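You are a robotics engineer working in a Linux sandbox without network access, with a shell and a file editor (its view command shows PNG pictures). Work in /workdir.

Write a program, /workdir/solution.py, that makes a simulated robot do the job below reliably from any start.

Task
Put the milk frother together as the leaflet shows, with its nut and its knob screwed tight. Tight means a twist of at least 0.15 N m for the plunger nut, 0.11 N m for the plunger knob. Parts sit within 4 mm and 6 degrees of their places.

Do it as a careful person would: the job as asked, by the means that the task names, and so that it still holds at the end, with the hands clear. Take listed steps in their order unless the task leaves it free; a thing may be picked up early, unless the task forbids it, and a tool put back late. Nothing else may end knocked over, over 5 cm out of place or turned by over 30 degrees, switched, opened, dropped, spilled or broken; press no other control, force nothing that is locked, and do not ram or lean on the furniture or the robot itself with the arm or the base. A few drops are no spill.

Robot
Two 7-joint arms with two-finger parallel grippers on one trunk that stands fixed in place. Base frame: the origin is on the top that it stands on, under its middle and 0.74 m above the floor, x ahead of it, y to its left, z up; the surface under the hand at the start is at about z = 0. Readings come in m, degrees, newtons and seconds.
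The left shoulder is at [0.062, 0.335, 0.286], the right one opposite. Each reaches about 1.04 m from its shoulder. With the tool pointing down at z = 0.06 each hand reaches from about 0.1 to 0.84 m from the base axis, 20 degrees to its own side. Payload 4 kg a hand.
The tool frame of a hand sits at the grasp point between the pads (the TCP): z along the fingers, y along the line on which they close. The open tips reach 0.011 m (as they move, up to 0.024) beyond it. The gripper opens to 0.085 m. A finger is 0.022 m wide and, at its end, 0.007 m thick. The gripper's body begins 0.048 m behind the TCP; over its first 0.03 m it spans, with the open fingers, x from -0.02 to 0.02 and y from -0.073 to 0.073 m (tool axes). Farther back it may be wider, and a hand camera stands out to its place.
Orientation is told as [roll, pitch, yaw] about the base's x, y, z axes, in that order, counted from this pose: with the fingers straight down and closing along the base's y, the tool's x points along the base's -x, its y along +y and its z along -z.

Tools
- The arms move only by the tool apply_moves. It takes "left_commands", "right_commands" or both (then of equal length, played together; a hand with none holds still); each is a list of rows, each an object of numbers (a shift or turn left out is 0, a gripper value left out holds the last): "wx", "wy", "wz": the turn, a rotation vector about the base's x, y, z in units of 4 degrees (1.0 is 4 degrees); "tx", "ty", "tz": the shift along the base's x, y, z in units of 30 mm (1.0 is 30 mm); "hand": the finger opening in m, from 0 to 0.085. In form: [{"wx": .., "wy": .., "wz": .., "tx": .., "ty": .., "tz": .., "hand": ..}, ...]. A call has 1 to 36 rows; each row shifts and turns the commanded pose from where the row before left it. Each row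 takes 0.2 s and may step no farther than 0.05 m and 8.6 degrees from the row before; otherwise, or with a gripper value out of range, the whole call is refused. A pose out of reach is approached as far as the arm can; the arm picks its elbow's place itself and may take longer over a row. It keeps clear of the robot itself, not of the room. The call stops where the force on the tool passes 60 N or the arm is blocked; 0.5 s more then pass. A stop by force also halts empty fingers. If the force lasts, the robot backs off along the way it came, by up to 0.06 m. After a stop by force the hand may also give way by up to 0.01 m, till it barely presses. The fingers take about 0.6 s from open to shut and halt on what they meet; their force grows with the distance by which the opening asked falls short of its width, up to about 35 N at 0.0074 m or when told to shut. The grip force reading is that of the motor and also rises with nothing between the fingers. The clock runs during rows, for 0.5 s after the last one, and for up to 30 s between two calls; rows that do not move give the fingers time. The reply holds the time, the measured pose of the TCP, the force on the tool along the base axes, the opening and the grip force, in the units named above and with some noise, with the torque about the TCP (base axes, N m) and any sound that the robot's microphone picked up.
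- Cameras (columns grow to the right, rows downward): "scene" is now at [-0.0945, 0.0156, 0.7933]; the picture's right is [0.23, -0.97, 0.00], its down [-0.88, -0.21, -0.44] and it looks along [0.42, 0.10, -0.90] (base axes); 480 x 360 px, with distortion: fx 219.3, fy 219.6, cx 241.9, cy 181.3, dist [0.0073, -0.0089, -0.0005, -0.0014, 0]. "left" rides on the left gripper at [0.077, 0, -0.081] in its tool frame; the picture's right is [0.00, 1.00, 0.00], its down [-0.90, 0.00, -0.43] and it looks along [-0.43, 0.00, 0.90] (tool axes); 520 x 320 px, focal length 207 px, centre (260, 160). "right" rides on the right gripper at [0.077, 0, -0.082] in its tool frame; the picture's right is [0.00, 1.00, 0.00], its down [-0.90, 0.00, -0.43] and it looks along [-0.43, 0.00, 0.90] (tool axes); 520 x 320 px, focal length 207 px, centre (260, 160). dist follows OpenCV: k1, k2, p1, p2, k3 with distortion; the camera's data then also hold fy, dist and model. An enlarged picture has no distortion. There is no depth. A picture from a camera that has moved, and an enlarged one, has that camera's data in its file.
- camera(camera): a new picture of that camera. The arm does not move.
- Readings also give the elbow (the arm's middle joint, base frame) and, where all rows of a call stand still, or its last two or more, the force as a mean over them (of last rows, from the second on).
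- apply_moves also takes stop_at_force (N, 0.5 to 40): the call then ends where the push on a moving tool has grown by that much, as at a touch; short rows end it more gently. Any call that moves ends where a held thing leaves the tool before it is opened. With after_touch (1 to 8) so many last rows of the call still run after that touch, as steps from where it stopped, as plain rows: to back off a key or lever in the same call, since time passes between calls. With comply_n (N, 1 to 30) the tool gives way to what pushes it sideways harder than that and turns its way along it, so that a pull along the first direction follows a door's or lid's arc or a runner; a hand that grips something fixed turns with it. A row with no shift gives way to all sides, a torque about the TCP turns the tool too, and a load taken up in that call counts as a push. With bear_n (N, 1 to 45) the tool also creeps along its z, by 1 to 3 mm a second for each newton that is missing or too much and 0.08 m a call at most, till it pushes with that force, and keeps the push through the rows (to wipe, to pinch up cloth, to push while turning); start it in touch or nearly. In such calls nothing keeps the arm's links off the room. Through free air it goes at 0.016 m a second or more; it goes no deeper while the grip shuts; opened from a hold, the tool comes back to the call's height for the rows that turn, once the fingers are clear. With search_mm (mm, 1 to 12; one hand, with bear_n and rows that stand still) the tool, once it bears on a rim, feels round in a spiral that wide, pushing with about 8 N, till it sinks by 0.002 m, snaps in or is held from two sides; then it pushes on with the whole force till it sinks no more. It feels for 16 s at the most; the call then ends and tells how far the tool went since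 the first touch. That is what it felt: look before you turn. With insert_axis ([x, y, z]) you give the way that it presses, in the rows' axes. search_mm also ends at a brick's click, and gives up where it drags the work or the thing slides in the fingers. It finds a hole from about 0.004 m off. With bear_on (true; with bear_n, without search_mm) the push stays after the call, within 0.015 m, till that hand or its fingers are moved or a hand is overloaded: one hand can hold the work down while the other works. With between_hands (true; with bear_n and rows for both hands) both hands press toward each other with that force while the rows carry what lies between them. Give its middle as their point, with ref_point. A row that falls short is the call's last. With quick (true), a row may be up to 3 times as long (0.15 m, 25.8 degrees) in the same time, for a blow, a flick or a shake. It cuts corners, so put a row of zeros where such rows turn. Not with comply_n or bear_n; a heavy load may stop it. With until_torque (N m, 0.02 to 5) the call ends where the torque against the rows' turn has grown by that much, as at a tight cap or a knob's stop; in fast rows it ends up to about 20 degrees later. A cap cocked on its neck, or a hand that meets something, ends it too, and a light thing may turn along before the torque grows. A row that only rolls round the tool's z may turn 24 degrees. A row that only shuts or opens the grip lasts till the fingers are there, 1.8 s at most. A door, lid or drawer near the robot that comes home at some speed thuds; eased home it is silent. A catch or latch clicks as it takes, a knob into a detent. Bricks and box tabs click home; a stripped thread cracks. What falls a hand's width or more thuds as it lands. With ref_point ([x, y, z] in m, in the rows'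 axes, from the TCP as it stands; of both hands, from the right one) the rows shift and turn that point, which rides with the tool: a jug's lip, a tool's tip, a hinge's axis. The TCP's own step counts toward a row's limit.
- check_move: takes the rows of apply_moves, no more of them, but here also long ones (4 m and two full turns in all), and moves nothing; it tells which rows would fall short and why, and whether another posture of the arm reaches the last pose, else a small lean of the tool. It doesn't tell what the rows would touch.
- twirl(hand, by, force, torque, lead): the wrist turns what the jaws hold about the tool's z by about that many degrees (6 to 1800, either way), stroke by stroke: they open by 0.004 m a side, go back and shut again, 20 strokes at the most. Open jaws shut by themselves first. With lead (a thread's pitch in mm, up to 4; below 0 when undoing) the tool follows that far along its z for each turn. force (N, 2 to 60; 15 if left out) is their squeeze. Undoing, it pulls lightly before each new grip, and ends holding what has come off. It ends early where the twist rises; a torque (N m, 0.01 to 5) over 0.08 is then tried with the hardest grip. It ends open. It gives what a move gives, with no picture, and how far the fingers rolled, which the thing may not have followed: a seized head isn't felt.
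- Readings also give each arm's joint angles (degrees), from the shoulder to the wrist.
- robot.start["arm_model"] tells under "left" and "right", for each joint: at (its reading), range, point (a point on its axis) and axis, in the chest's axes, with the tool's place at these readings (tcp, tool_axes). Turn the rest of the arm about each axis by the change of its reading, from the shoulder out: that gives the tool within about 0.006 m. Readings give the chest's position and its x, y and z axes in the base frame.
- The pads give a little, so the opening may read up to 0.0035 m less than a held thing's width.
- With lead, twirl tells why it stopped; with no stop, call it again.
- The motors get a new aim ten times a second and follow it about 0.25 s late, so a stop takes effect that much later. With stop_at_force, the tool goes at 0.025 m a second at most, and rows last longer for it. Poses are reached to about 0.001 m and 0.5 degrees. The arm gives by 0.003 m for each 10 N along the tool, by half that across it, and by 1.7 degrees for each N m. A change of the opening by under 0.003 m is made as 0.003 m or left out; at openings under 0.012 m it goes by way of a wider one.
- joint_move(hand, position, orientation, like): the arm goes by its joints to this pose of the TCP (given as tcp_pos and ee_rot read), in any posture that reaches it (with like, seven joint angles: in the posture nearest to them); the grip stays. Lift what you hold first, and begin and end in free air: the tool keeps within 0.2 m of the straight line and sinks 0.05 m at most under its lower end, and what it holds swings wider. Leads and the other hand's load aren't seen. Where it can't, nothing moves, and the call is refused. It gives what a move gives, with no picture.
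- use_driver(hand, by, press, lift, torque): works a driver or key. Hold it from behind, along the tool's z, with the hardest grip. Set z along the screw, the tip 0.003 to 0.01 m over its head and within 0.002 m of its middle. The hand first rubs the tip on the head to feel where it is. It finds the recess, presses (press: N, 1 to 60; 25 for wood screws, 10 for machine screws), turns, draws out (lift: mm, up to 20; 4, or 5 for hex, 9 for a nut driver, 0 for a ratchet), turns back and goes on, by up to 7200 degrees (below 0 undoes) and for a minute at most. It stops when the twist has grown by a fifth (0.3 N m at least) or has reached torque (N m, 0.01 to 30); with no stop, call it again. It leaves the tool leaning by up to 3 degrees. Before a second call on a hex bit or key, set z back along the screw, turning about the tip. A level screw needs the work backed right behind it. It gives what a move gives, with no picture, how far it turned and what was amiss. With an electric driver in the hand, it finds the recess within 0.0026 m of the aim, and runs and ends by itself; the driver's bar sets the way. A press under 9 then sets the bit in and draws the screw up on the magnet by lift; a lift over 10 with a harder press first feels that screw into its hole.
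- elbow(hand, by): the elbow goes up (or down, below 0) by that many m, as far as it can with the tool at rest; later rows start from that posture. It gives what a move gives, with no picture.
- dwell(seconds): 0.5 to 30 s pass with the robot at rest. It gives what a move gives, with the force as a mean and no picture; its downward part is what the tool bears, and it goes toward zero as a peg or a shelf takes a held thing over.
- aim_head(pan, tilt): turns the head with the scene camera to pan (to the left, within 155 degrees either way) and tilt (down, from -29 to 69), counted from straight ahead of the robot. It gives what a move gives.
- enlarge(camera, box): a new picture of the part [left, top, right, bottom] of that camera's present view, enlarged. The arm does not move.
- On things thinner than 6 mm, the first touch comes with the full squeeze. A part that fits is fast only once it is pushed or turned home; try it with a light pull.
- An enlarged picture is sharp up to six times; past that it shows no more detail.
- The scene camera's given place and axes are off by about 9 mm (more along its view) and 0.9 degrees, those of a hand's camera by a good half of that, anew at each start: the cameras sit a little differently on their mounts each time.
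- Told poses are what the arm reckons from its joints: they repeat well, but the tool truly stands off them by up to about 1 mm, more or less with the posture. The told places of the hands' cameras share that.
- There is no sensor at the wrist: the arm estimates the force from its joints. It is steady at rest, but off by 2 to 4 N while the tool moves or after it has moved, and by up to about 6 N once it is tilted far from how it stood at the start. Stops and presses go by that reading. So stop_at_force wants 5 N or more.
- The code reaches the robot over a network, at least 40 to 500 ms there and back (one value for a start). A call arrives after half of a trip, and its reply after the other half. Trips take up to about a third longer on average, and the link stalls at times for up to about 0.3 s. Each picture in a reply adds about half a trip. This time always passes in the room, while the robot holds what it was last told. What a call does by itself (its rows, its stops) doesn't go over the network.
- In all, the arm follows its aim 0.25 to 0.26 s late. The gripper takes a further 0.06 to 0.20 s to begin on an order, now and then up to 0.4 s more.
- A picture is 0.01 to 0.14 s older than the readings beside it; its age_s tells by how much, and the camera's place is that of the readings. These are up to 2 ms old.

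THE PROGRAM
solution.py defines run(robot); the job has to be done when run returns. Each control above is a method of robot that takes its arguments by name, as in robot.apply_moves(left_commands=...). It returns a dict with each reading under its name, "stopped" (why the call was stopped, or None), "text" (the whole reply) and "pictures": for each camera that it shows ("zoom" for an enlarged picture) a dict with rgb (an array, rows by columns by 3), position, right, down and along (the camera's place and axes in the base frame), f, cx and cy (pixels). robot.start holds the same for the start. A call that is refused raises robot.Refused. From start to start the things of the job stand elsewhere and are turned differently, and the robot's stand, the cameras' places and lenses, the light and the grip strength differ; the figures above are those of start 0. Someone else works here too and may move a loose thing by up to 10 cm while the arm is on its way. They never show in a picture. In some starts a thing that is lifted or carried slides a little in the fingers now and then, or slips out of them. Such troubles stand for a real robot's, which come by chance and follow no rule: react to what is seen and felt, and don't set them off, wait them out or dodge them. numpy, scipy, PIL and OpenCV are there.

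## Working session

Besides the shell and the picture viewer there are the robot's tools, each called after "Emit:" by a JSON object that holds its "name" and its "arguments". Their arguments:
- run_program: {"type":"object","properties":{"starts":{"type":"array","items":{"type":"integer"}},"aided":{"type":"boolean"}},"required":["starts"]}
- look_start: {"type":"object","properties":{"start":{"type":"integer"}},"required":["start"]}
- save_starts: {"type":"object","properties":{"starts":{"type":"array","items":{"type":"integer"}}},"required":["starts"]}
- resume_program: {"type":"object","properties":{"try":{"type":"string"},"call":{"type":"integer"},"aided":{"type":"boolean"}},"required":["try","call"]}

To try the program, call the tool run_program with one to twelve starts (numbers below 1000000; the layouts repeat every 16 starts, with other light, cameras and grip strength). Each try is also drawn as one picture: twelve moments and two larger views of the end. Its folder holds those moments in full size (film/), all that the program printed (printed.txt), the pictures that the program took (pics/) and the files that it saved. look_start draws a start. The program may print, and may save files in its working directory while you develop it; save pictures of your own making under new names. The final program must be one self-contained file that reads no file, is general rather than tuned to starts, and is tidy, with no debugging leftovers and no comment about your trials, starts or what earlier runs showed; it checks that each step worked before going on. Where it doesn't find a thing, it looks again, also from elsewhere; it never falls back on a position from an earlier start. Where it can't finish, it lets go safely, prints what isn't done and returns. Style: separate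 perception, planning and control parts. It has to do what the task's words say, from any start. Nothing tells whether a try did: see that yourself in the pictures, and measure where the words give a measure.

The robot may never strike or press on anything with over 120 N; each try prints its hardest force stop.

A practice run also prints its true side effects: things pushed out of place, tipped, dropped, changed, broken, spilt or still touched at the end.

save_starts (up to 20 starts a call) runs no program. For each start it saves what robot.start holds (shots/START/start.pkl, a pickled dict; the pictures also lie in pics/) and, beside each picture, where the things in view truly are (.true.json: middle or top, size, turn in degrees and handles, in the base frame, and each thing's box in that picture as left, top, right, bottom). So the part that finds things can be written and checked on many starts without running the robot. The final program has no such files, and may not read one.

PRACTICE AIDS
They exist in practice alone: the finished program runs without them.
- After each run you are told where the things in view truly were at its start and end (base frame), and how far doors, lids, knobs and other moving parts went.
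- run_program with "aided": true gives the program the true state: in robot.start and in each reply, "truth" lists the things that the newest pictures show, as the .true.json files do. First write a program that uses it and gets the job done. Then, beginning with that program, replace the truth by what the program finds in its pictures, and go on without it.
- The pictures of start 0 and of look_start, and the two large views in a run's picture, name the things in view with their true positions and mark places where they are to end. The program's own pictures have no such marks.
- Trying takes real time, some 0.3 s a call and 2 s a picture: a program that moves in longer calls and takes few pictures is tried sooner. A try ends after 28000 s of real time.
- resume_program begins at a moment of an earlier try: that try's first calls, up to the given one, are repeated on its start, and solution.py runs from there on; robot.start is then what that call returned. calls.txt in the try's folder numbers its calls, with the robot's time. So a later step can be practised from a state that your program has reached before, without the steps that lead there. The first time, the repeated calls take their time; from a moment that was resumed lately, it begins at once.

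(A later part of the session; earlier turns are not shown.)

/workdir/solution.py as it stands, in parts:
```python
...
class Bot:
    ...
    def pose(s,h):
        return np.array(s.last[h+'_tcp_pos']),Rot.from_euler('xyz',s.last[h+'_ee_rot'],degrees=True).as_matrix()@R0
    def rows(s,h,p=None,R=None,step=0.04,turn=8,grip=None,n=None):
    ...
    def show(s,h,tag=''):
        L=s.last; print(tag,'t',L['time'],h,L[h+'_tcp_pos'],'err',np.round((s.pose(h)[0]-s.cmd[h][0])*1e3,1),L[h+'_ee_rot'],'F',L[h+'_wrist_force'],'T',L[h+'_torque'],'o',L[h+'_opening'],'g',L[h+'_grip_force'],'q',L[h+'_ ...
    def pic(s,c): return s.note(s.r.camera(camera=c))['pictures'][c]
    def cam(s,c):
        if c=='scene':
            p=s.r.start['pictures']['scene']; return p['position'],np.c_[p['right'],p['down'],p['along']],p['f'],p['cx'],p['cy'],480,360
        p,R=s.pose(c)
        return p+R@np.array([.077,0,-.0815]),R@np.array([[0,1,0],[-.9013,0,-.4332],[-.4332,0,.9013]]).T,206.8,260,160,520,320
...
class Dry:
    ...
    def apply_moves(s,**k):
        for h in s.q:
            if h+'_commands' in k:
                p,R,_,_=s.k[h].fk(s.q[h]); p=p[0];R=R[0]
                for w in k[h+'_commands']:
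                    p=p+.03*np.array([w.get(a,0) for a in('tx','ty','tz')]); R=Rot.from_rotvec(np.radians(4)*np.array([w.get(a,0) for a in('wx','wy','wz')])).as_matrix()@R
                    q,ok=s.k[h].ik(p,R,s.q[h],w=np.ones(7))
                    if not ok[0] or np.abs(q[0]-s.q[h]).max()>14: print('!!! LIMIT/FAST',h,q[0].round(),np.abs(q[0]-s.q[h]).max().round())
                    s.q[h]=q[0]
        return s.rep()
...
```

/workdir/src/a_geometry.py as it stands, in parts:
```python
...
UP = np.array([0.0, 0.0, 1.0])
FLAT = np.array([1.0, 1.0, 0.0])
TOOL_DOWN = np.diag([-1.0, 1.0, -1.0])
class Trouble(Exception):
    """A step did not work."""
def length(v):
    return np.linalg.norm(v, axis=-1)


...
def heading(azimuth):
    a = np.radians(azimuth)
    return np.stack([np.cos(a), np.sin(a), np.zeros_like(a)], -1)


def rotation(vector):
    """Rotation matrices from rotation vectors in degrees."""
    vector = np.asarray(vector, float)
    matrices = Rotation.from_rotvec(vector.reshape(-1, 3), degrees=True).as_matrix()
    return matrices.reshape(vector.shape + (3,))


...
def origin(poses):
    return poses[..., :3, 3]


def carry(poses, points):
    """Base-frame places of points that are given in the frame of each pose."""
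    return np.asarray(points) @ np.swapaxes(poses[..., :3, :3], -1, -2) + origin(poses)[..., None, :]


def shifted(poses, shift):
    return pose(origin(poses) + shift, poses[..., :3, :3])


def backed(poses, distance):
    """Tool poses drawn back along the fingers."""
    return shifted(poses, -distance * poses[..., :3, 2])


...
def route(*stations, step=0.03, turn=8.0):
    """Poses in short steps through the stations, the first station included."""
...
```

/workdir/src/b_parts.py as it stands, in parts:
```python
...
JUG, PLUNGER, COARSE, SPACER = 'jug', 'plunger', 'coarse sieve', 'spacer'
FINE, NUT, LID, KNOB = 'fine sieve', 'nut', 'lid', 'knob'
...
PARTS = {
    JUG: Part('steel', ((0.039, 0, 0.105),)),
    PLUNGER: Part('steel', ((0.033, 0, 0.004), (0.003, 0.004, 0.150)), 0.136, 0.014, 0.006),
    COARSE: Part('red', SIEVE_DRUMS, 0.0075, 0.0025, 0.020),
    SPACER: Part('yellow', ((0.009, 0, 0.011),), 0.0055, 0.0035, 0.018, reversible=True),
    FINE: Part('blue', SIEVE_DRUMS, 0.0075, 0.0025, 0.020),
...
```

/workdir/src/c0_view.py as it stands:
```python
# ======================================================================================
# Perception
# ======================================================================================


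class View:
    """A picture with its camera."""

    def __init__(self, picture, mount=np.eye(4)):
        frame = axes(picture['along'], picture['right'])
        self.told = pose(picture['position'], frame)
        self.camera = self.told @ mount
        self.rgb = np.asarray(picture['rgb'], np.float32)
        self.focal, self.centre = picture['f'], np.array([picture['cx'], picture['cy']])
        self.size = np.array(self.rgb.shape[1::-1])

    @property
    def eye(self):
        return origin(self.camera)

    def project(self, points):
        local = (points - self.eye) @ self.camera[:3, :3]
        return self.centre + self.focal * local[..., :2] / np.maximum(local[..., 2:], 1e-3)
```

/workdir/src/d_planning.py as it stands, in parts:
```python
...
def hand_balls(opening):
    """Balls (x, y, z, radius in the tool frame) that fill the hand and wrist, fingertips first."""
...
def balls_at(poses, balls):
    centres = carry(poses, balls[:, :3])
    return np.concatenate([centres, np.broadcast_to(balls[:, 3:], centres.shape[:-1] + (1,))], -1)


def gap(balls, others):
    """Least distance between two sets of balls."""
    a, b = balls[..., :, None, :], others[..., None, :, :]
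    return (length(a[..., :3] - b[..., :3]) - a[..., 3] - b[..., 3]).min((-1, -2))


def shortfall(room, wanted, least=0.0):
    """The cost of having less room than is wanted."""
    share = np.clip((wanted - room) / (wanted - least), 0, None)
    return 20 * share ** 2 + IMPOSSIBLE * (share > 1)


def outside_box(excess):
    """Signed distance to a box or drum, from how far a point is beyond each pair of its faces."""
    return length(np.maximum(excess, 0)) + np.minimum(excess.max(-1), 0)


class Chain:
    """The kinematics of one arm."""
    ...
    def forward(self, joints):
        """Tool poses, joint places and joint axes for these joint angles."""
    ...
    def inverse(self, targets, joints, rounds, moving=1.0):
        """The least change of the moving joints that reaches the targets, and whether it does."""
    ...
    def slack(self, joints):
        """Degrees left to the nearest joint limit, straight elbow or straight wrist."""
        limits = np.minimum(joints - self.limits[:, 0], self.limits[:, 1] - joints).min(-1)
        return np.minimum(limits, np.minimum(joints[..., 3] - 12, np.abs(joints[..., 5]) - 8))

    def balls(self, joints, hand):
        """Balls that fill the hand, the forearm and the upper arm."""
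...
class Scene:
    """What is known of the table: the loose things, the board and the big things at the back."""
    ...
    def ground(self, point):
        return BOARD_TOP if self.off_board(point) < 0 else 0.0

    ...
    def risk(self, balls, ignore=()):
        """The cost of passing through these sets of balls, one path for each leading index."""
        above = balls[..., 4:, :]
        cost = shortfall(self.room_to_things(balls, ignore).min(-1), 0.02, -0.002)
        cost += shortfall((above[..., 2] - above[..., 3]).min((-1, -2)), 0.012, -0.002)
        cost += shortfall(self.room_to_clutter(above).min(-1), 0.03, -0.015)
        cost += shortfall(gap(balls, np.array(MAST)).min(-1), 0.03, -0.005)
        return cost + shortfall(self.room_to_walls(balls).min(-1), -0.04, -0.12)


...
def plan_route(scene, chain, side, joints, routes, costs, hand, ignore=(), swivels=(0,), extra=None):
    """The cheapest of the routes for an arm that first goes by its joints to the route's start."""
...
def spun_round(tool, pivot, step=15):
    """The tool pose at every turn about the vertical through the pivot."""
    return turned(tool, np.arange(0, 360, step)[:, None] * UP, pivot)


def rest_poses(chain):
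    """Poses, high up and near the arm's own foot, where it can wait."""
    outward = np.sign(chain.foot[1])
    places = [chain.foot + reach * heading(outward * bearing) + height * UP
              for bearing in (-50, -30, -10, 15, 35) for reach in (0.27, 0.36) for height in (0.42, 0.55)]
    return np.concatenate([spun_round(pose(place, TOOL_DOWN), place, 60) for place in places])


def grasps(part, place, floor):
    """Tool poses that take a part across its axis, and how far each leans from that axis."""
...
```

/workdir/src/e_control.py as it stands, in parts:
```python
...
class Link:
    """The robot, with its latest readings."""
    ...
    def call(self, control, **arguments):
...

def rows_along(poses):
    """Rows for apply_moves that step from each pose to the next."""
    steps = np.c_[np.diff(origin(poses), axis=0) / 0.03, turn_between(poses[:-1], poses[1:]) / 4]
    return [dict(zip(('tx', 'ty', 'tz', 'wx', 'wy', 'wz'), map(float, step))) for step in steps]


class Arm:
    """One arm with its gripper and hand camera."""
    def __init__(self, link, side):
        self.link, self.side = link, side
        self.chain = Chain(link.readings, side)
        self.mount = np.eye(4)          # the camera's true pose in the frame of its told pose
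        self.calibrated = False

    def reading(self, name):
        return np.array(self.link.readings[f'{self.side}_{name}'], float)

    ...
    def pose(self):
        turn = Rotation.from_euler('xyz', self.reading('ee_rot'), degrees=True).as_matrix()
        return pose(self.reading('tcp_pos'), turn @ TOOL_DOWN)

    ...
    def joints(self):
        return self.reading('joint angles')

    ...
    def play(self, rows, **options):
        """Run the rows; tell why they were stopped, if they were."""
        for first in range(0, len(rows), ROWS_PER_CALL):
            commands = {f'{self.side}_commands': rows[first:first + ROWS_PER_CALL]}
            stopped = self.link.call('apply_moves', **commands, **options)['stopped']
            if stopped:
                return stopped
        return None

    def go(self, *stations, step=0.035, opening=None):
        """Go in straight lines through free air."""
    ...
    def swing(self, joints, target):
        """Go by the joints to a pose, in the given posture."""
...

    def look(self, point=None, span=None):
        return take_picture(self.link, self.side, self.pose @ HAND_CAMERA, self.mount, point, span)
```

```bash
cd /workdir && python - <<'EOF'
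s=open('src/e_control.py').read()
s=s.replace('''        self.mount = np.eye(4)          # the camera's true pose in the frame of its told pose
        self.calibrated = False
''','''        self.camera = Camera(link, side, lambda: self.pose)
''')
s=s.replace('''    def look(self, point=None, span=None):
        return take_picture(self.link, self.side, self.pose @ HAND_CAMERA, self.mount, point, span)

''','''
class Rig:
    """Both arms and the head camera, in the scene."""

    def __init__(self, robot):
        self.link = Link(robot)
        self.arms = {side: Arm(self.link, side) for side in ('left', 'right')}
        self.head = Camera(self.link, 'scene', lambda: np.eye(4))
        places = [arm.chain.foot + 0.14 * heading(bearing) for arm in self.arms.values()
                  for bearing in range(0, 360, 45)]
        self.scene = Scene(places + [origin(arm.pose) for arm in self.arms.values()])

    def other(self, arm):
        return self.arms['left' if arm.side == 'right' else 'right']

    def plan(self, arm, routes, costs, hand, **options):
        return plan_route(self.scene, arm.chain, arm.side, arm.joints, routes, costs, hand, **options)

    def rest(self, arm, avoid, hidden=None):
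        """Take an arm to where it waits clear of the given balls."""
        poses, here = rest_poses(arm.chain), self.other(arm).balls()
        hand = hand_balls(arm.opening)
        costs = shortfall(gap(balls_at(poses, hand), avoid), 0.15, 0.03)
        if hidden is not None:
            costs += hidden(poses)
        plan = self.plan(arm, poses[:, None], costs, hand, extra=lambda swept: (
            shortfall(gap(swept[:, -1], avoid), 0.08, 0.01) + shortfall(gap(swept, here).min(-1), 0.05, 0.0)))
        if plan is None:
            raise Trouble(f'the {arm.side} arm has nowhere to wait')
        arm.swing(plan.joints[0], plan.route[0])

    def begin(self, plan):
        """Get the other arm out of the way and go to the start of a planned route."""
        arm = self.arms[plan.side]
        if gap(self.other(arm).balls(), plan.swept) < 0.07:
            self.rest(self.other(arm), plan.swept)
        arm.swing(plan.joints[0], plan.route[0])
        return arm

''')
s=s.replace('''def rows_along(poses):''','''class Camera:
    """A camera that rides on something whose pose is known."""

    def __init__(self, link, name, carrier):
        self.link, self.name, self.carrier = link, name, carrier
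        self.whole = View(link.robot.start['pictures'][name])
        self.seat = np.linalg.inv(carrier()) @ self.whole.told
        self.mount = np.eye(4)          # its true pose in the frame of its told pose
        self.calibrated = False

    def look(self, point=None, span=None):
        """A new picture: the whole view, or enlarged to show a span of so many metres round a point."""
        size = self.whole.size
        middle, half = size / 2, size / 2
        if point is not None:
            local = carry(np.linalg.inv(self.carrier() @ self.seat @ self.mount), [point])[0]
            half = half * np.clip(self.whole.focal * span / local[2] / size[1], 1 / 6, 1)
            middle = np.clip(self.whole.centre + self.whole.focal * local[:2] / local[2], half, size - half)
        reply = self.link.call('enlarge', camera=self.name, box=np.r_[middle - half, middle + half].tolist())
        return View(reply['pictures']['zoom'], self.mount)


def rows_along(poses):''')
open('src/e_control.py','w').write(s)
EOF
cat > dev/stub.py <<'EOF'
import pickle
np.set_printoptions(precision=4,suppress=True,linewidth=160)
TN={'frother jug':JUG,'plunger':PLUNGER,'coarse sieve':COARSE,'fine sieve':FINE,'sieve spacer':SPACER,'frother lid':LID,'plunger nut':NUT,'plunger knob':KNOB}
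class TBoard:
    def __init__(s,t): s.place=pose(np.array(t['centre'])*FLAT,rotation(t['yaw']*UP)); s.half_size=np.array([.23,.105])
    def corners(s,margin): return carry(s.place,[(a*(.23+margin),b*(.105+margin),0) for a in(-1,1) for b in(-1,1)])
class TClutter:
    def __init__(s,t): s.place=pose(np.array(t['centre'])*FLAT,rotation(t['yaw']*UP))
    def at(s,P):
        l=(P[...,:3]-origin(s.place))@s.place[:3,:2]; return -outside_box(np.abs(l-[0,.2])-[.21,.2965])
def true_place(t):
    n=TN[t['name']]; c=np.array(t['centre'],float)
    if n==JUG: return pose(c-.019*heading(t['yaw']+90.)-.0525*UP,rotation((t['yaw']+90)*UP))
    return pose(c-PARTS[n].height/2*UP,np.eye(3))
def use_truth(scene,truth):
    for t in truth['things'] if isinstance(truth,dict) else truth:
        if t['name'] in TN: scene.things[TN[t['name']]]=true_place(t)
        elif t['name']=='green board': scene.board=TBoard(t)
        elif t['name']=='frother leaflet': scene.clutter=TClutter(t)
EOF
cat > dev/data_run.py <<'EOF'
def calibration_routes(jug):
    top=origin(jug)*FLAT
    stations=[]
    for yaw,x,y,z in ((0,.04,0,.30),(30,.06,0,.21),(80,.04,.07,.21),(130,.04,-.07,.21),(170,.04,0,.27)):
        R=rotation(yaw*UP)@TOOL_DOWN
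        stations.append(spun_round(pose(top-R@[x,y,0]+z*UP,R),top))
    return stations
def run(robot):
    rig=Rig(robot); scene=rig.scene; rec=[]; L,R=rig.arms['left'],rig.arms['right']
    use_truth(scene,robot.start['truth']); alltruth={t['name']:t for t in robot.start['truth']}
    def shot(tag,cam,*a):
        v=cam.look(*a); tr=rig.link.readings['truth']; use_truth(scene,tr); alltruth.update({t['name']:t for t in tr})
        rec.append(dict(tag=tag,cam=cam.name,picture=rig.link.readings['pictures']['zoom'],tool=cam.carrier(),truth=dict(alltruth),seen=[t['name'] for t in tr]))
    try:
        rig.link.call('apply_moves',left_commands=[{'tz':1.3,'hand':0.}]*3,right_commands=[{'tz':1.3,'hand':0.}]*3)
        rig.link.call('dwell',seconds=.5); print('grip',L.reading('grip_force'),R.reading('grip_force'))
        rig.link.call('apply_moves',left_commands=[{'hand':.085}],right_commands=[{'hand':.085}])
        eye=rig.head.whole.eye
        for arm in (R,L):
            rig.rest(arm,np.array([[.3,.12,.3,.15],[.3,.12,.5,.12]]))
        print('parked',rig.link.readings['time'],origin(L.pose),origin(R.pose))
        shot('scene',rig.head)
        for u in(-.27,0,.27): shot('tile',rig.head,carry(scene.board.place,[[u,0,0]])[0],.45)
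        for arm in (L,R):
            st=calibration_routes(scene.things[JUG]); plan=rig.plan(arm,route(*st),np.zeros(24),hand_balls(.085))
            if plan is None: print('no calibration plan',arm.side); continue
            rig.begin(plan)
            for i,s in enumerate(st):
                if i: arm.go(s[plan.choice])
                shot('cal',arm.camera,origin(scene.things[JUG])+.105*UP,.13)
            print('cal',arm.side,rig.link.readings['time'],plan.joints[-1].round(),arm.joints)
        for name in (PLUNGER,COARSE,SPACER,FINE,NUT,LID,KNOB):
            if name not in scene.things: print('unseen',name); continue
            place=scene.things[name]; part=PARTS[name]
            tools,lean,lack=grasps(part,place,scene.ground(origin(place))); k=lean<=20; tools,lean=tools[k],lean[k]
            pre=backed(tools,.085); hover=shifted(pre,np.maximum(.23-origin(pre)[:,2:],.02)*UP)
            routes=route(hover,pre,backed(tools,.05))
            plans=[p for p in (rig.plan(a,routes,lean/3.,hand_balls(.085),ignore=(name,)) for a in(L,R)) if p]
            if not plans: print('no plan',name); continue
            plan=min(plans,key=lambda p:p.cost); arm=rig.begin(plan); c=origin(place)+part.height/2*UP
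            shot('wide '+name,arm.camera,c,.3)
            if length(origin(scene.things[name])-origin(place))>.01: print('MOVED',name,origin(place),origin(scene.things[name]))
            arm.go(pre[plan.choice])
            if name==PLUNGER: shot('tip',arm.camera,origin(place)+.147*UP,.03); shot('wheel',arm.camera,origin(place),.11)
            else: shot('close '+name,arm.camera,c,2*part.radius+.04)
            if length(origin(scene.things[name])-origin(place))>.01: print('MOVED',name,origin(place),origin(scene.things[name]))
            print(name,arm.side,'cost %.1f lean %d'%(plan.cost,lean[plan.choice]),rig.link.readings['time'],arm.joints)
            arm.go(hover[plan.choice])
    except Trouble as e: print('TROUBLE',e)
    pickle.dump(rec,open('rec.pkl','wb'))
EOF
cat > dev/fake.py <<'EOF'
"""kinematic stand-in robot for dry runs: python dev/fake.py START"""
import sys,json,pickle,time,numpy as np,importlib.util
sp=importlib.util.spec_from_file_location('sol','/workdir/solution.py'); S=importlib.util.module_from_spec(sp); sp.loader.exec_module(S)
class Fake:
    class Refused(Exception): pass
    def __init__(s,k):
        s.start=pickle.load(open(f'/workdir/shots/{k}/start.pkl','rb')); T={}
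        for c in('scene','left','right'): T.update({t['name']:t for t in json.load(open(f'/workdir/shots/{k}/pics/000_{c}.true.json'))['things']})
        s.start['truth']=list(T.values()); s.ch={h:S.Chain(s.start,h) for h in('left','right')}; s.q={h:np.array(s.start[h+'_joint angles']) for h in s.ch}; s.t=0; s.o={h:.085 for h in s.ch}
    def rep(s):
        d={'stopped':None,'time':round(s.t,1),'truth':s.start['truth'],'pictures':{'zoom':s.start['pictures']['left']}}
        for h in s.q:
            T=s.ch[h].forward(s.q[h])[0]
            d.update({h+'_tcp_pos':T[:3,3],h+'_ee_rot':S.Rotation.from_matrix(T[:3,:3]@S.TOOL_DOWN).as_euler('xyz',degrees=True),h+'_joint angles':s.q[h].round(1),h+'_opening':s.o[h]})
        return d
    def apply_moves(s,**k):
        for h in s.q:
            if h+'_commands' in k:
                T=s.ch[h].forward(s.q[h])[0]; n=len(k[h+'_commands'])
                for w in k[h+'_commands']:
                    T=S.pose(T[:3,3]+.03*np.array([w.get(a,0) for a in('tx','ty','tz')]),S.rotation(4.*np.array([w.get(a,0) for a in('wx','wy','wz')]))@T[:3,:3]); s.o[h]=w.get('hand',s.o[h])
                    s.q[h],ok=s.ch[h].inverse(T,s.q[h],6)
                    if not ok or s.ch[h].slack(s.q[h])<0: print('!!! LIMIT',h,s.q[h].round())
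        s.t+=.2*n+.8; return s.rep()
    def joint_move(s,hand,position,orientation,like): s.t+=np.abs(like-s.q[hand]).max()/17+1; s.q[hand]=np.array(like); return s.rep()
    def __getattr__(s,n): return lambda **k:s.rep()
if __name__=='__main__':
    for k in sys.argv[1:]:
        t=time.time(); print('=== start',k); S.run(Fake(k)); print('cpu',time.time()-t)
EOF
cat src/a_geometry.py src/b_parts.py src/c0_view.py src/d_planning.py src/e_control.py dev/stub.py dev/data_run.py > solution.py; mkdir -p /tmp/w; cd /tmp/w; python /workdir/dev/fake.py 0 1 7 10 13
```

```text
=== start 0
grip 0.1 0.0
parked 10.0 [0.4078 0.4232 0.42  ] [ 0.2939 -0.195   0.42  ]
cal left 27.3 [  22.    4.   -6.  110.    0.   66. -152.] [  21.7    3.6   -5.6  110.1    0.4   66.3 -152.5]
cal right 52.4 [ 54.  53. -33.  35.  26.  96. 128.] [ 53.5  52.8 -33.2  35.4  26.   96.2 127.9]
plunger left cost 2.4 lean 0 60.8 [   6.4    6.4   -0.   112.8    0.    60.8 -111.4]
coarse sieve left cost 0.9 lean 0 65.7 [   2.1   28.4   -0.   106.4    0.    45.1 -122.1]
spacer left cost 0.6 lean 0 70.9 [   9.3   34.7   -0.    96.9    0.    48.4 -129.3]
fine sieve left cost 1.5 lean 0 76.9 [ -15.5   20.7    0.   120.6   -0.    38.7 -149.5]
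nut right cost 2.2 lean 0 83.7 [ 54.   48.7  -0.1  67.    0.1  64.3 125.9]
lid right cost 2.8 lean 0 90.9 [ 71.4  23.6  -0.  112.6   0.   43.8  78.6]
knob right cost 7.3 lean 0 102.4 [ 87.2  26.5   0.  113.6  -0.   40.  -42.2]
cpu 5.528958559036255
=== start 1
grip 0.1 0.0
parked 9.2 [0.321  0.3999 0.42  ] [ 0.3261 -0.2831  0.42  ]
cal left 23.1 [ 83.   6.  16. 107.  -2.  67. -87.] [ 83.1   6.5  15.9 107.   -1.9  66.8 -86.5]
cal right 44.9 [ 45.  21. -28.  90.  10.  71. 156.] [ 44.9  21.  -27.6  90.3  10.1  71.2 155.7]
plunger right cost 1.6 lean 0 48.7 [ 65.   28.8  -0.   80.6   0.   70.6 130. ]
coarse sieve right cost 1.0 lean 0 56.8 [ 68.7  46.   -0.1  71.3   0.1  62.7 141.2]
spacer right cost 1.5 lean 0 62.9 [ 51.7  34.7  -0.   97.4   0.   47.9 128.3]
fine sieve right cost 5.6 lean 10 71.0 [ 78.8  52.5   0.1  60.3   3.7  57.7 159.6]
nut left cost 5.5 lean 0 86.2 [ 78.   31.7  -0.  100.9  -0.   47.4 -93. ]
lid left cost 1.8 lean 0 94.8 [  66.8   45.6   -0.1   70.2    0.    64.2 -111.8]
knob left cost 0.6 lean 0 101.1 [  77.8   49.3   -0.1   66.8    0.1   63.8 -107.8]
cpu 6.634758234024048
=== start 7
grip 0.2 0.0
parked 11.4 [0.3208 0.3999 0.42  ] [ 0.4143 -0.2675  0.42  ]
cal left 25.5 [ 88.   8.  19. 105.  -3.  67. -88.] [ 88.4   8.4  19.  104.9  -3.   67.2 -88.5]
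cal right 47.7 [ 48.  17. -23.  95.   7.  70. 158.] [ 47.7  17.2 -22.8  94.6   7.   69.6 157.9]
plunger right cost 1.3 lean 0 51.2 [ 65.   28.8  -0.   80.5   0.   70.7 145. ]
coarse sieve right cost 1.0 lean 0 59.3 [ 68.7  46.   -0.1  71.2   0.   62.7 141.3]
spacer right cost 1.1 lean 0 66.2 [ 81.4  37.5  -0.   89.4   0.   53.1 158.6]
fine sieve right cost 1.4 lean 0 73.3 [ 81.1  48.   -0.1  67.3   0.1  64.7 143.9]
nut left cost 5.1 lean 0 88.2 [  71.    29.2   -0.   105.7    0.    45.1 -146. ]
lid left cost 1.5 lean 0 96.6 [  69.4   41.3   -0.    78.8    0.    59.9 -159.4]
knob left cost 0.7 lean 0 101.7 [  81.4   37.1   -0.    90.     0.    52.9 -156.4]
cpu 6.878665924072266
=== start 10
grip 0.1 0.0
parked 8.2 [0.3548 0.5363 0.42  ] [ 0.2937 -0.1952  0.42  ]
cal left 27.2 [  37.    7.    4.  106.   -1.   67. -158.] [  37.3    7.1    4.5  106.1   -0.6   66.8 -157.7]
cal right 51.3 [ 49.  48. -36.  47.  26.  91. 156.] [ 48.9  48.1 -36.2  46.6  26.1  91.3 155.6]
plunger left cost 2.8 lean 0 59.7 [  12.3   12.3   -0.   105.5    0.    62.2 -147.3]
coarse sieve left cost 1.4 lean 0 64.4 [   2.1   28.5   -0.   106.4    0.    45.2 -152.1]
spacer left cost 1.2 lean 0 70.2 [  -9.    40.1   -0.    86.3    0.    53.6 -156.1]
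fine sieve left cost 1.9 lean 0 76.7 [  -9.5   21.5    0.   119.1   -0.    39.3 -125.5]
nut right cost 8.0 lean 20 82.5 [ 69.8  35.   -0.9 102.5 -19.3  55.6 137.2]
lid right cost 1.0 lean 0 87.9 [ 70.8  21.6   0.  116.9   0.   41.5 139.2]
knob right cost 1.0 lean 0 93.4 [ 81.2  32.4  -0.   99.5   0.   48.2 128.8]
cpu 5.121392250061035
=== start 13
grip 0.0 0.0
parked 9.2 [0.4081 0.4232 0.42  ] [ 0.326  -0.2831  0.42  ]
cal left 25.6 [  28.    1.  -11.  112.    0.   66. -164.] [  27.9    1.4  -10.8  112.5    0.3   66.1 -163.8]
cal right 46.9 [ 53.  45. -37.  53.  26.  89. 163.] [ 52.8  45.4 -37.5  52.6  25.7  88.7 163.4]
plunger right cost 2.2 lean 0 51.3 [ 66.6  54.6  -0.1  31.6   0.1  93.8 128.4]
coarse sieve left cost 2.4 lean 0 61.5 [  -7.2   15.4    0.   129.7   -0.    35.  -112.8]
spacer right cost 2.8 lean 0 72.1 [77.7 50.3 -0.1 62.9  0.1 66.8 42.2]
fine sieve right cost 3.8 lean 10 81.5 [71.8 53.5 -0.4 56.4 -7.9 63.7 51.1]
nut right cost 3.8 lean 0 89.7 [ 62.5  21.8   0.  119.6  -0.   38.6  72.6]
lid right cost 1.1 lean 0 95.2 [59.1 31.4 -0.  98.3  0.  50.3 90.9]
knob right cost 1.6 lean 0 101.2 [ 46.9  42.6  -0.   80.7   0.   56.6 118. ]
cpu 6.867106199264526
```

```bash
cd /workdir && python - <<'EOF'
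s=open('src/e_control.py').read()
s=s.replace("arm.chain.foot + 0.14 * heading","arm.chain.foot + 0.08 * heading")
s=s.replace("def rest(self, arm, avoid, hidden=None):","def rest(self, arm, avoid):").replace('''        if hidden is not None:
            costs += hidden(poses)
''','')
open('src/e_control.py','w').write(s)
s=open('src/d_planning.py').read()
s=s.replace("-0.04, -0.12)","-0.04, -0.085)")
open('src/d_planning.py','w').write(s)
s=open('dev/data_run.py').read()
s=s.replace('''        rig.link.call('apply_moves',left_commands=[{'tz':1.3,'hand':0.}]*3,right_commands=[{'tz':1.3,'hand':0.}]*3)
''','''        rig.link.call('apply_moves',**{a.side+'_commands':[{'tz':float((.44-origin(a.pose)[2])/.15),'hand':0.}]*5 for a in(L,R)})
''').replace('''        for arm in (R,L):
            rig.rest(arm,np.array([[.3,.12,.3,.15],[.3,.12,.5,.12]]))
''','')
open('dev/data_run.py','w').write(s)
EOF
cat src/a_geometry.py src/b_parts.py src/c0_view.py src/d_planning.py src/e_control.py dev/stub.py dev/data_run.py > solution.py; cd /tmp/w; python /workdir/dev/fake.py 0 2 3 5 6 9 11 | grep -v "^grip\|^cal [lr]"
```

```text
=== start 0
parked 2.8 [0.4183 0.4321 0.4402] [0.371  0.0643 0.4399]
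plunger left cost 2.4 lean 0 56.9 [   6.4    6.4   -0.   112.8    0.    60.8 -111.4]
coarse sieve left cost 0.9 lean 0 61.7 [   2.1   28.4   -0.   106.4    0.    45.1 -122.1]
spacer left cost 0.6 lean 0 66.9 [   9.3   34.7   -0.    96.9    0.    48.4 -129.3]
fine sieve left cost 1.5 lean 0 73.0 [ -15.5   20.7    0.   120.6   -0.    38.7 -149.5]
nut right cost 2.2 lean 0 79.8 [ 54.   48.7  -0.1  67.    0.1  64.3 125.9]
lid right cost 2.8 lean 0 87.0 [ 71.4  23.6  -0.  112.6   0.   43.8  78.6]
knob right cost 7.3 lean 0 98.5 [ 87.2  26.5   0.  113.6  -0.   40.  -42.2]
cpu 4.585295677185059
=== start 2
parked 2.8 [0.435  0.4498 0.44  ] [0.3757 0.0217 0.44  ]
plunger left cost 2.1 lean 0 56.0 [ 20.7  13.9  -0.  103.2   0.   62.8 -80.7]
coarse sieve left cost 0.5 lean 0 60.6 [ 11.5  29.3  -0.  104.8   0.   45.9 -86.5]
spacer left cost 2.2 lean 0 67.3 [ 19.4  16.9   0.  127.9  -0.   35.1 -49.4]
fine sieve left cost 1.6 lean 0 73.5 [ -7.   22.5   0.  117.7   0.   39.8 -68. ]
nut left cost 1.0 lean 0 79.1 [ 10.1  18.9   0.  124.6   0.   36.5 -70.1]
lid right cost 2.1 lean 0 85.6 [ 64.5  17.7   0.  122.7   0.   39.6 160.5]
knob right cost 1.4 lean 0 91.0 [ 81.7  25.6   0.  112.5   0.   42.  158.3]
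cpu 5.266713619232178
=== start 3
parked 2.8 [0.3935 0.4806 0.4402] [0.3748 0.0352 0.4401]
plunger left cost 2.2 lean 0 52.7 [  21.8   13.    -0.   104.6   -0.    62.4 -141.8]
coarse sieve left cost 0.9 lean 0 57.4 [  10.    27.3   -0.   108.7   -0.    44.  -130. ]
spacer right cost 2.4 lean 0 68.0 [ 62.6  50.4  -0.1  62.8   0.1  66.9 147.4]
fine sieve right cost 2.4 lean 0 75.0 [ 76.3  31.1  -0.  101.3   0.   47.5 118.7]
nut right cost 1.0 lean 0 80.6 [ 71.6  39.7  -0.   84.9   0.   55.3 108.4]
lid right cost 2.7 lean 0 87.5 [ 66.3  14.4   0.  129.2  -0.   36.4  98.8]
knob right cost 1.9 lean 0 93.8 [ 63.6  28.9  -0.  106.3   0.   44.8 131.5]
cpu 4.67828369140625
=== start 5
parked 2.8 [0.3923 0.2403 0.4401] [ 0.4508 -0.092   0.4399]
plunger right cost 2.2 lean 0 46.1 [ 54.7  47.3  -0.1  46.5   0.   86.2 125.3]
coarse sieve left cost 1.8 lean 0 55.3 [ 13.   30.7  -0.  102.1   0.   47.2 -73. ]
spacer left cost 3.7 lean 0 67.0 [ 76.6  30.3   0.  106.3   0.   43.4 -16.6]
fine sieve left cost 4.6 lean 0 76.1 [ -0.8  24.2   0.  114.3   0.   41.4 -74.2]
nut right cost 3.5 lean 0 83.9 [ 63.4  17.2   0.  127.5  -0.   35.2 161.7]
lid right cost 1.3 lean 0 89.6 [ 59.1  29.   -0.  102.7   0.   48.2 150.9]
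knob right cost 0.8 lean 0 94.8 [ 63.3  22.6   0.  118.   -0.   39.4 146.7]
cpu 4.904622554779053
=== start 6
parked 2.8 [0.4079 0.5297 0.4399] [0.3742 0.0352 0.4399]
plunger right cost 2.2 lean 0 52.6 [ 66.5  54.6  -0.1  31.6   0.1  93.8 128.4]
coarse sieve left cost 2.1 lean 0 62.8 [ -10.3   16.     0.   128.6   -0.    35.4 -109.7]
unseen spacer
TROUBLE the left arm has nowhere to wait
cpu 2.202836036682129
=== start 9
parked 2.8 [0.362  0.2833 0.4394] [ 0.3727 -0.0529  0.4394]
plunger right cost 2.2 lean 0 47.9 [ 55.   44.9  -0.   51.1   0.   84.  125. ]
coarse sieve left cost 3.2 lean 0 58.2 [  5.8  44.   -0.   77.6   0.   58.4 -95.8]
spacer right cost 2.0 lean 0 64.7 [ 51.   26.2   0.  114.2  -0.   39.6 114. ]
fine sieve left cost 1.8 lean 0 71.1 [ -0.1  28.7  -0.  106.9   0.   44.4 -74.9]
nut right cost 1.3 lean 0 76.7 [ 68.4  16.6   0.  129.8  -0.   33.6 126.6]
lid right cost 1.0 lean 0 82.1 [ 60.8  24.9  -0.  110.2   0.   44.9 119.2]
knob right cost 1.4 lean 0 87.9 [ 72.3  38.4  -0.   87.4   0.   54.2 107.7]
cpu 5.5124671459198
=== start 11
parked 2.8 [0.3475 0.5225 0.4405] [0.3752 0.0056 0.4396]
plunger left cost 2.3 lean 0 54.6 [   1.2   -1.8   -0.   121.5    0.    60.2 -106.2]
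coarse sieve left cost 3.9 lean 0 59.7 [-18.   13.5   0.  132.7   0.   33.8 -87. ]
spacer left cost 1.6 lean 0 65.5 [ -12.9   21.7    0.   122.8   -0.    35.5 -107.1]
fine sieve right cost 6.3 lean 10 78.7 [ 79.8  58.4  -0.   45.7   3.7  66.5 159. ]
nut right cost 4.5 lean 0 88.8 [ 60.9  23.6   0.  117.5  -0.   38.9 149.2]
lid right cost 1.0 lean 0 94.2 [ 54.4  31.5  -0.   98.1   0.   50.4 140.6]
knob right cost 0.8 lean 0 99.4 [ 68.7  28.2  -0.  107.5  -0.   44.3 141.4]
cpu 6.323847770690918
```

Emit:
{"name": "run_program", "arguments": {"starts": [16,25,29,17], "aided": true}}

```text
start 16: the program ran to its end; ended at 102 s after 66 calls; force stops 0; side effects: none; picture: runs/021_start16/film.png
truly, at the start (base frame, m): frother jug middle [0.329, 0.206, 0.063], turned -135.0 degrees; plunger middle [0.379, 0.293, 0.085], turned 24.0 degrees; coarse sieve middle [0.483, 0.313, 0.016], turned -135.0 degrees; fine sieve middle [0.393, 0.421, 0.016], turned -129.0 degrees; sieve spacer middle [0.528, 0.252, 0.008], turned -124.0 degrees; frother lid middle [0.182, 0.036, 0.024], turned 24.0 degrees; plunger nut middle [0.411, 0.156, 0.013], turned -89.0 degrees; plunger knob middle [0.078, 0.059, 0.013], turned -72.0 degrees; frother leaflet middle [0.523, 0.076, 0.133], turned -134.0 degrees; green board middle [0.315, 0.219, 0.005], turned -135.0 degrees
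truly, at the end (base frame, m): frother jug middle [0.329, 0.206, 0.063], turned -135.0 degrees; plunger middle [0.379, 0.293, 0.085], turned 24.0 degrees; coarse sieve middle [0.483, 0.313, 0.016], turned -135.0 degrees; fine sieve middle [0.393, 0.421, 0.016], turned -129.0 degrees; sieve spacer middle [0.528, 0.252, 0.008], turned -124.0 degrees; frother lid middle [0.182, 0.036, 0.024], turned 24.0 degrees; plunger nut middle [0.411, 0.156, 0.013], turned -89.0 degrees; plunger knob middle [0.078, 0.059, 0.013], turned -72.0 degrees; green board middle [0.315, 0.219, 0.005], turned -135.0 degrees; frother leaflet middle [0.523, 0.076, 0.133], turned -134.0 degrees
grip 28.9 28.0
parked 4.3 [0.4381 0.494  0.4396] [0.3698 0.0704 0.4399]
cal left 28.1 [  22.    4.   -6.  110.    0.   66. -152.] [  23.3    3.3   -4.1  110.4    0.5   66.1 -152.6]
cal right 48.9 [ 54.  53. -33.  35.  26.  96. 128.] [ 53.3  52.4 -33.2  36.1  26.   95.5 127.8]
plunger left cost 2.3 lean 0 56.9 [   4.1    6.7   -2.5  112.7    0.5   60.9 -111.9]
coarse sieve left cost 0.9 lean 0 62.5 [   2.4   28.3    0.4  106.6   -0.1   45.1 -121.9]
spacer left cost 0.6 lean 0 68.3 [   9.3   34.6    0.    97.     0.1   48.4 -129.3]
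fine sieve left cost 1.5 lean 0 74.5 [ -14.1   21.     1.9  120.4   -1.4   38.8 -148. ]
nut right cost 2.2 lean 0 81.6 [ 54.3  48.7   0.9  67.1  -0.9  64.2 126.6]
lid right cost 2.8 lean 0 89.5 [ 71.9  23.7   0.8 112.3  -0.4  44.3  79.4]
knob right cost 7.3 lean 0 100.5 [ 85.9  26.6  -1.5 113.4   0.9  40.3 -43.3]

start 25: the program ran to its end; ended at 95 s after 66 calls; force stops 0; side effects: none; picture: runs/021_start25/film.png
truly, at the start (base frame, m): frother jug middle [0.324, 0.115, 0.063], turned -133.0 degrees; plunger middle [0.409, 0.17, 0.085], turned -9.0 degrees; coarse sieve middle [0.617, 0.272, 0.006], turned -42.0 degrees; fine sieve middle [0.482, 0.329, 0.012], turned -118.0 degrees; sieve spacer middle [0.302, -0.029, 0.006], turned -42.0 degrees; frother lid middle [0.254, 0.019, 0.024], turned -135.0 degrees; plunger nut middle [0.167, -0.056, 0.013], turned 132.0 degrees; plunger knob middle [0.216, 0.162, 0.023], turned 20.0 degrees; frother leaflet middle [0.505, -0.006, 0.133], turned -135.0 degrees; green board middle [0.315, 0.148, 0.005], turned -135.0 degrees
truly, at the end (base frame, m): frother jug middle [0.324, 0.115, 0.063], turned -133.0 degrees; plunger middle [0.409, 0.17, 0.085], turned -9.0 degrees; coarse sieve middle [0.617, 0.272, 0.006], turned -42.0 degrees; fine sieve middle [0.482, 0.329, 0.012], turned -118.0 degrees; sieve spacer middle [0.302, -0.029, 0.006], turned -42.0 degrees; frother lid middle [0.254, 0.019, 0.024], turned -135.0 degrees; plunger nut middle [0.167, -0.056, 0.013], turned 132.0 degrees; plunger knob middle [0.216, 0.162, 0.023], turned 20.0 degrees; green board middle [0.315, 0.148, 0.005], turned -135.0 degrees; frother leaflet middle [0.505, -0.006, 0.133], turned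 -135.0 degrees
grip 17.5 16.2
parked 4.5 [0.4541 0.2987 0.4401] [ 0.375  -0.0289  0.4396]
cal left 22.7 [ 58.  -1.  17. 115.   0.  66. -16.] [ 53.9  -0.8  13.3 114.6   0.2  66.4 -15.7]
cal right 45.4 [ 43.  41. -38.  61.  24.  85. 154.] [ 42.2  41.5 -39.8  61.2  25.2  84.9 153.4]
plunger left cost 2.2 lean 0 53.1 [ 23.5  14.6  -1.1 102.3   0.1  63.5  -9.6]
coarse sieve left cost 2.0 lean 0 59.4 [  5.9  44.    0.1  77.5  -0.2  58.6 -20.9]
spacer right cost 2.0 lean 0 66.9 [ 51.2  26.2   0.5 114.2  -0.6  39.6 114.6]
fine sieve left cost 1.8 lean 0 73.5 [  0.3  29.    0.2 106.5   0.2  44.9   0. ]
nut right cost 1.3 lean 0 80.1 [ 69.8  16.6   1.6 129.8  -0.6  33.5  97.5]
lid right cost 1.3 lean 0 86.6 [ 60.2  24.9  -0.9 110.3   0.8  44.8 118.1]
knob right cost 1.4 lean 0 92.9 [ 71.5  38.5  -1.1  87.3   0.9  54.3 121.8]

start 29: the program ran to its end; ended at 67 s after 43 calls; force stops 0; side effects: none; picture: runs/021_start29/film.png
truly, at the start (base frame, m): frother jug middle [0.287, 0.178, 0.063], turned -90.0 degrees; plunger middle [0.32, 0.273, 0.085], turned -90.0 degrees; coarse sieve middle [0.35, 0.365, 0.016], turned -59.0 degrees; fine sieve middle [0.22, 0.334, 0.016], turned 180.0 degrees; frother lid middle [0.296, 0.066, 0.024], turned -73.0 degrees; plunger nut middle [0.222, -0.017, 0.017], turned 88.0 degrees; plunger knob middle [0.433, 0.071, 0.014], turned 48.0 degrees; frother leaflet middle [0.532, 0.197, 0.133], turned -85.0 degrees; green board middle [0.268, 0.178, 0.005], turned -90.0 degrees
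truly, at the end (base frame, m): frother jug middle [0.287, 0.178, 0.063], turned -90.0 degrees; plunger middle [0.32, 0.273, 0.085], turned -90.0 degrees; coarse sieve middle [0.35, 0.365, 0.016], turned -59.0 degrees; fine sieve middle [0.22, 0.334, 0.016], turned 180.0 degrees; sieve spacer middle [0.189, 0.269, 0.016], turned 141.0 degrees; frother lid middle [0.296, 0.066, 0.024], turned -73.0 degrees; plunger nut middle [0.222, -0.017, 0.017], turned 88.0 degrees; plunger knob middle [0.433, 0.071, 0.014], turned 48.0 degrees
grip 15.8 16.3
parked 4.6 [0.3663 0.4481 0.4398] [0.3746 0.0304 0.4403]
cal left 25.7 [  28.    1.  -11.  112.    0.   66. -164.] [  27.3    1.4  -10.9  112.4   -0.1   66.2 -163.3]
cal right 47.3 [ 53.  45. -37.  53.  26.  89. 163.] [ 52.2  45.6 -39.1  52.7  26.9  88.7 162.9]
plunger right cost 2.3 lean 0 51.8 [ 66.   54.3  -1.7  32.4   1.2  93.1 127.7]
coarse sieve left cost 2.4 lean 0 61.2 [ -6.6  15.5   0.8 129.5  -0.5  35.2 -67.2]
TROUBLE joint_move was refused: it found no way there; nothing moved

start 17: the program ran to its end; ended at 106 s after 71 calls; force stops 0; side effects: none; picture: runs/021_start17/film.png
truly, at the start (base frame, m): frother jug middle [0.237, 0.028, 0.063], turned -90.0 degrees; plunger middle [0.27, 0.123, 0.085], turned -90.0 degrees; coarse sieve middle [0.27, 0.213, 0.016], turned -90.0 degrees; fine sieve middle [0.217, 0.342, 0.006], turned -129.0 degrees; sieve spacer middle [0.352, 0.041, 0.006], turned 83.0 degrees; frother lid middle [0.289, -0.207, 0.023], turned -51.0 degrees; plunger nut middle [0.153, -0.113, 0.017], turned -35.0 degrees; plunger knob middle [0.186, -0.258, 0.013], turned -11.0 degrees; frother leaflet middle [0.502, 0.059, 0.133], turned -93.0 degrees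; green board middle [0.218, 0.028, 0.005], turned -90.0 degrees
truly, at the end (base frame, m): frother jug middle [0.237, 0.028, 0.063], turned -90.0 degrees; plunger middle [0.27, 0.123, 0.085], turned -90.0 degrees; coarse sieve middle [0.27, 0.213, 0.016], turned -90.0 degrees; fine sieve middle [0.217, 0.342, 0.006], turned -129.0 degrees; sieve spacer middle [0.352, 0.041, 0.006], turned 83.0 degrees; frother lid middle [0.289, -0.207, 0.023], turned -51.0 degrees; plunger nut middle [0.153, -0.113, 0.017], turned -35.0 degrees; plunger knob middle [0.186, -0.258, 0.013], turned -11.0 degrees; green board middle [0.218, 0.028, 0.005], turned -90.0 degrees
grip 17.2 18.8
parked 4.2 [0.3157 0.2047 0.4397] [ 0.3619 -0.1009  0.44  ]
cal left 18.1 [ 85.   4.  19. 110.  -1.  66. -56.] [ 81.8   3.7  15.1 110.   -1.   66.3 -56.6]
cal right 37.6 [ 45.  21. -28.  90.  10.  71. 156.] [ 42.7  21.2 -30.7  90.6  11.3  70.9 154.5]
plunger right cost 1.8 lean 0 41.5 [ 62.9  28.9  -3.4  80.5   1.8  70.7 128.3]
coarse sieve right cost 1.0 lean 0 47.3 [ 68.1  46.3  -1.6  71.    1.7  63.  139.9]
spacer right cost 1.5 lean 0 54.2 [ 52.1  34.6   0.7  97.4  -0.6  47.9 128.9]
fine sieve right cost 5.6 lean 10 68.6 [ 77.6  52.4  -2.5  60.7   6.4  57.3 157.7]
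nut left cost 5.1 lean 0 81.6 [ 76.4  31.7  -2.1 101.    1.5  47.1  -4.2]
lid left cost 1.8 lean 0 97.5 [ 67.3  45.4   0.6  70.5  -0.1  64.  -21.7]
knob left cost 0.6 lean 0 103.9 [ 77.1  49.2  -1.3  67.1   1.1  63.6 -18.3]
```

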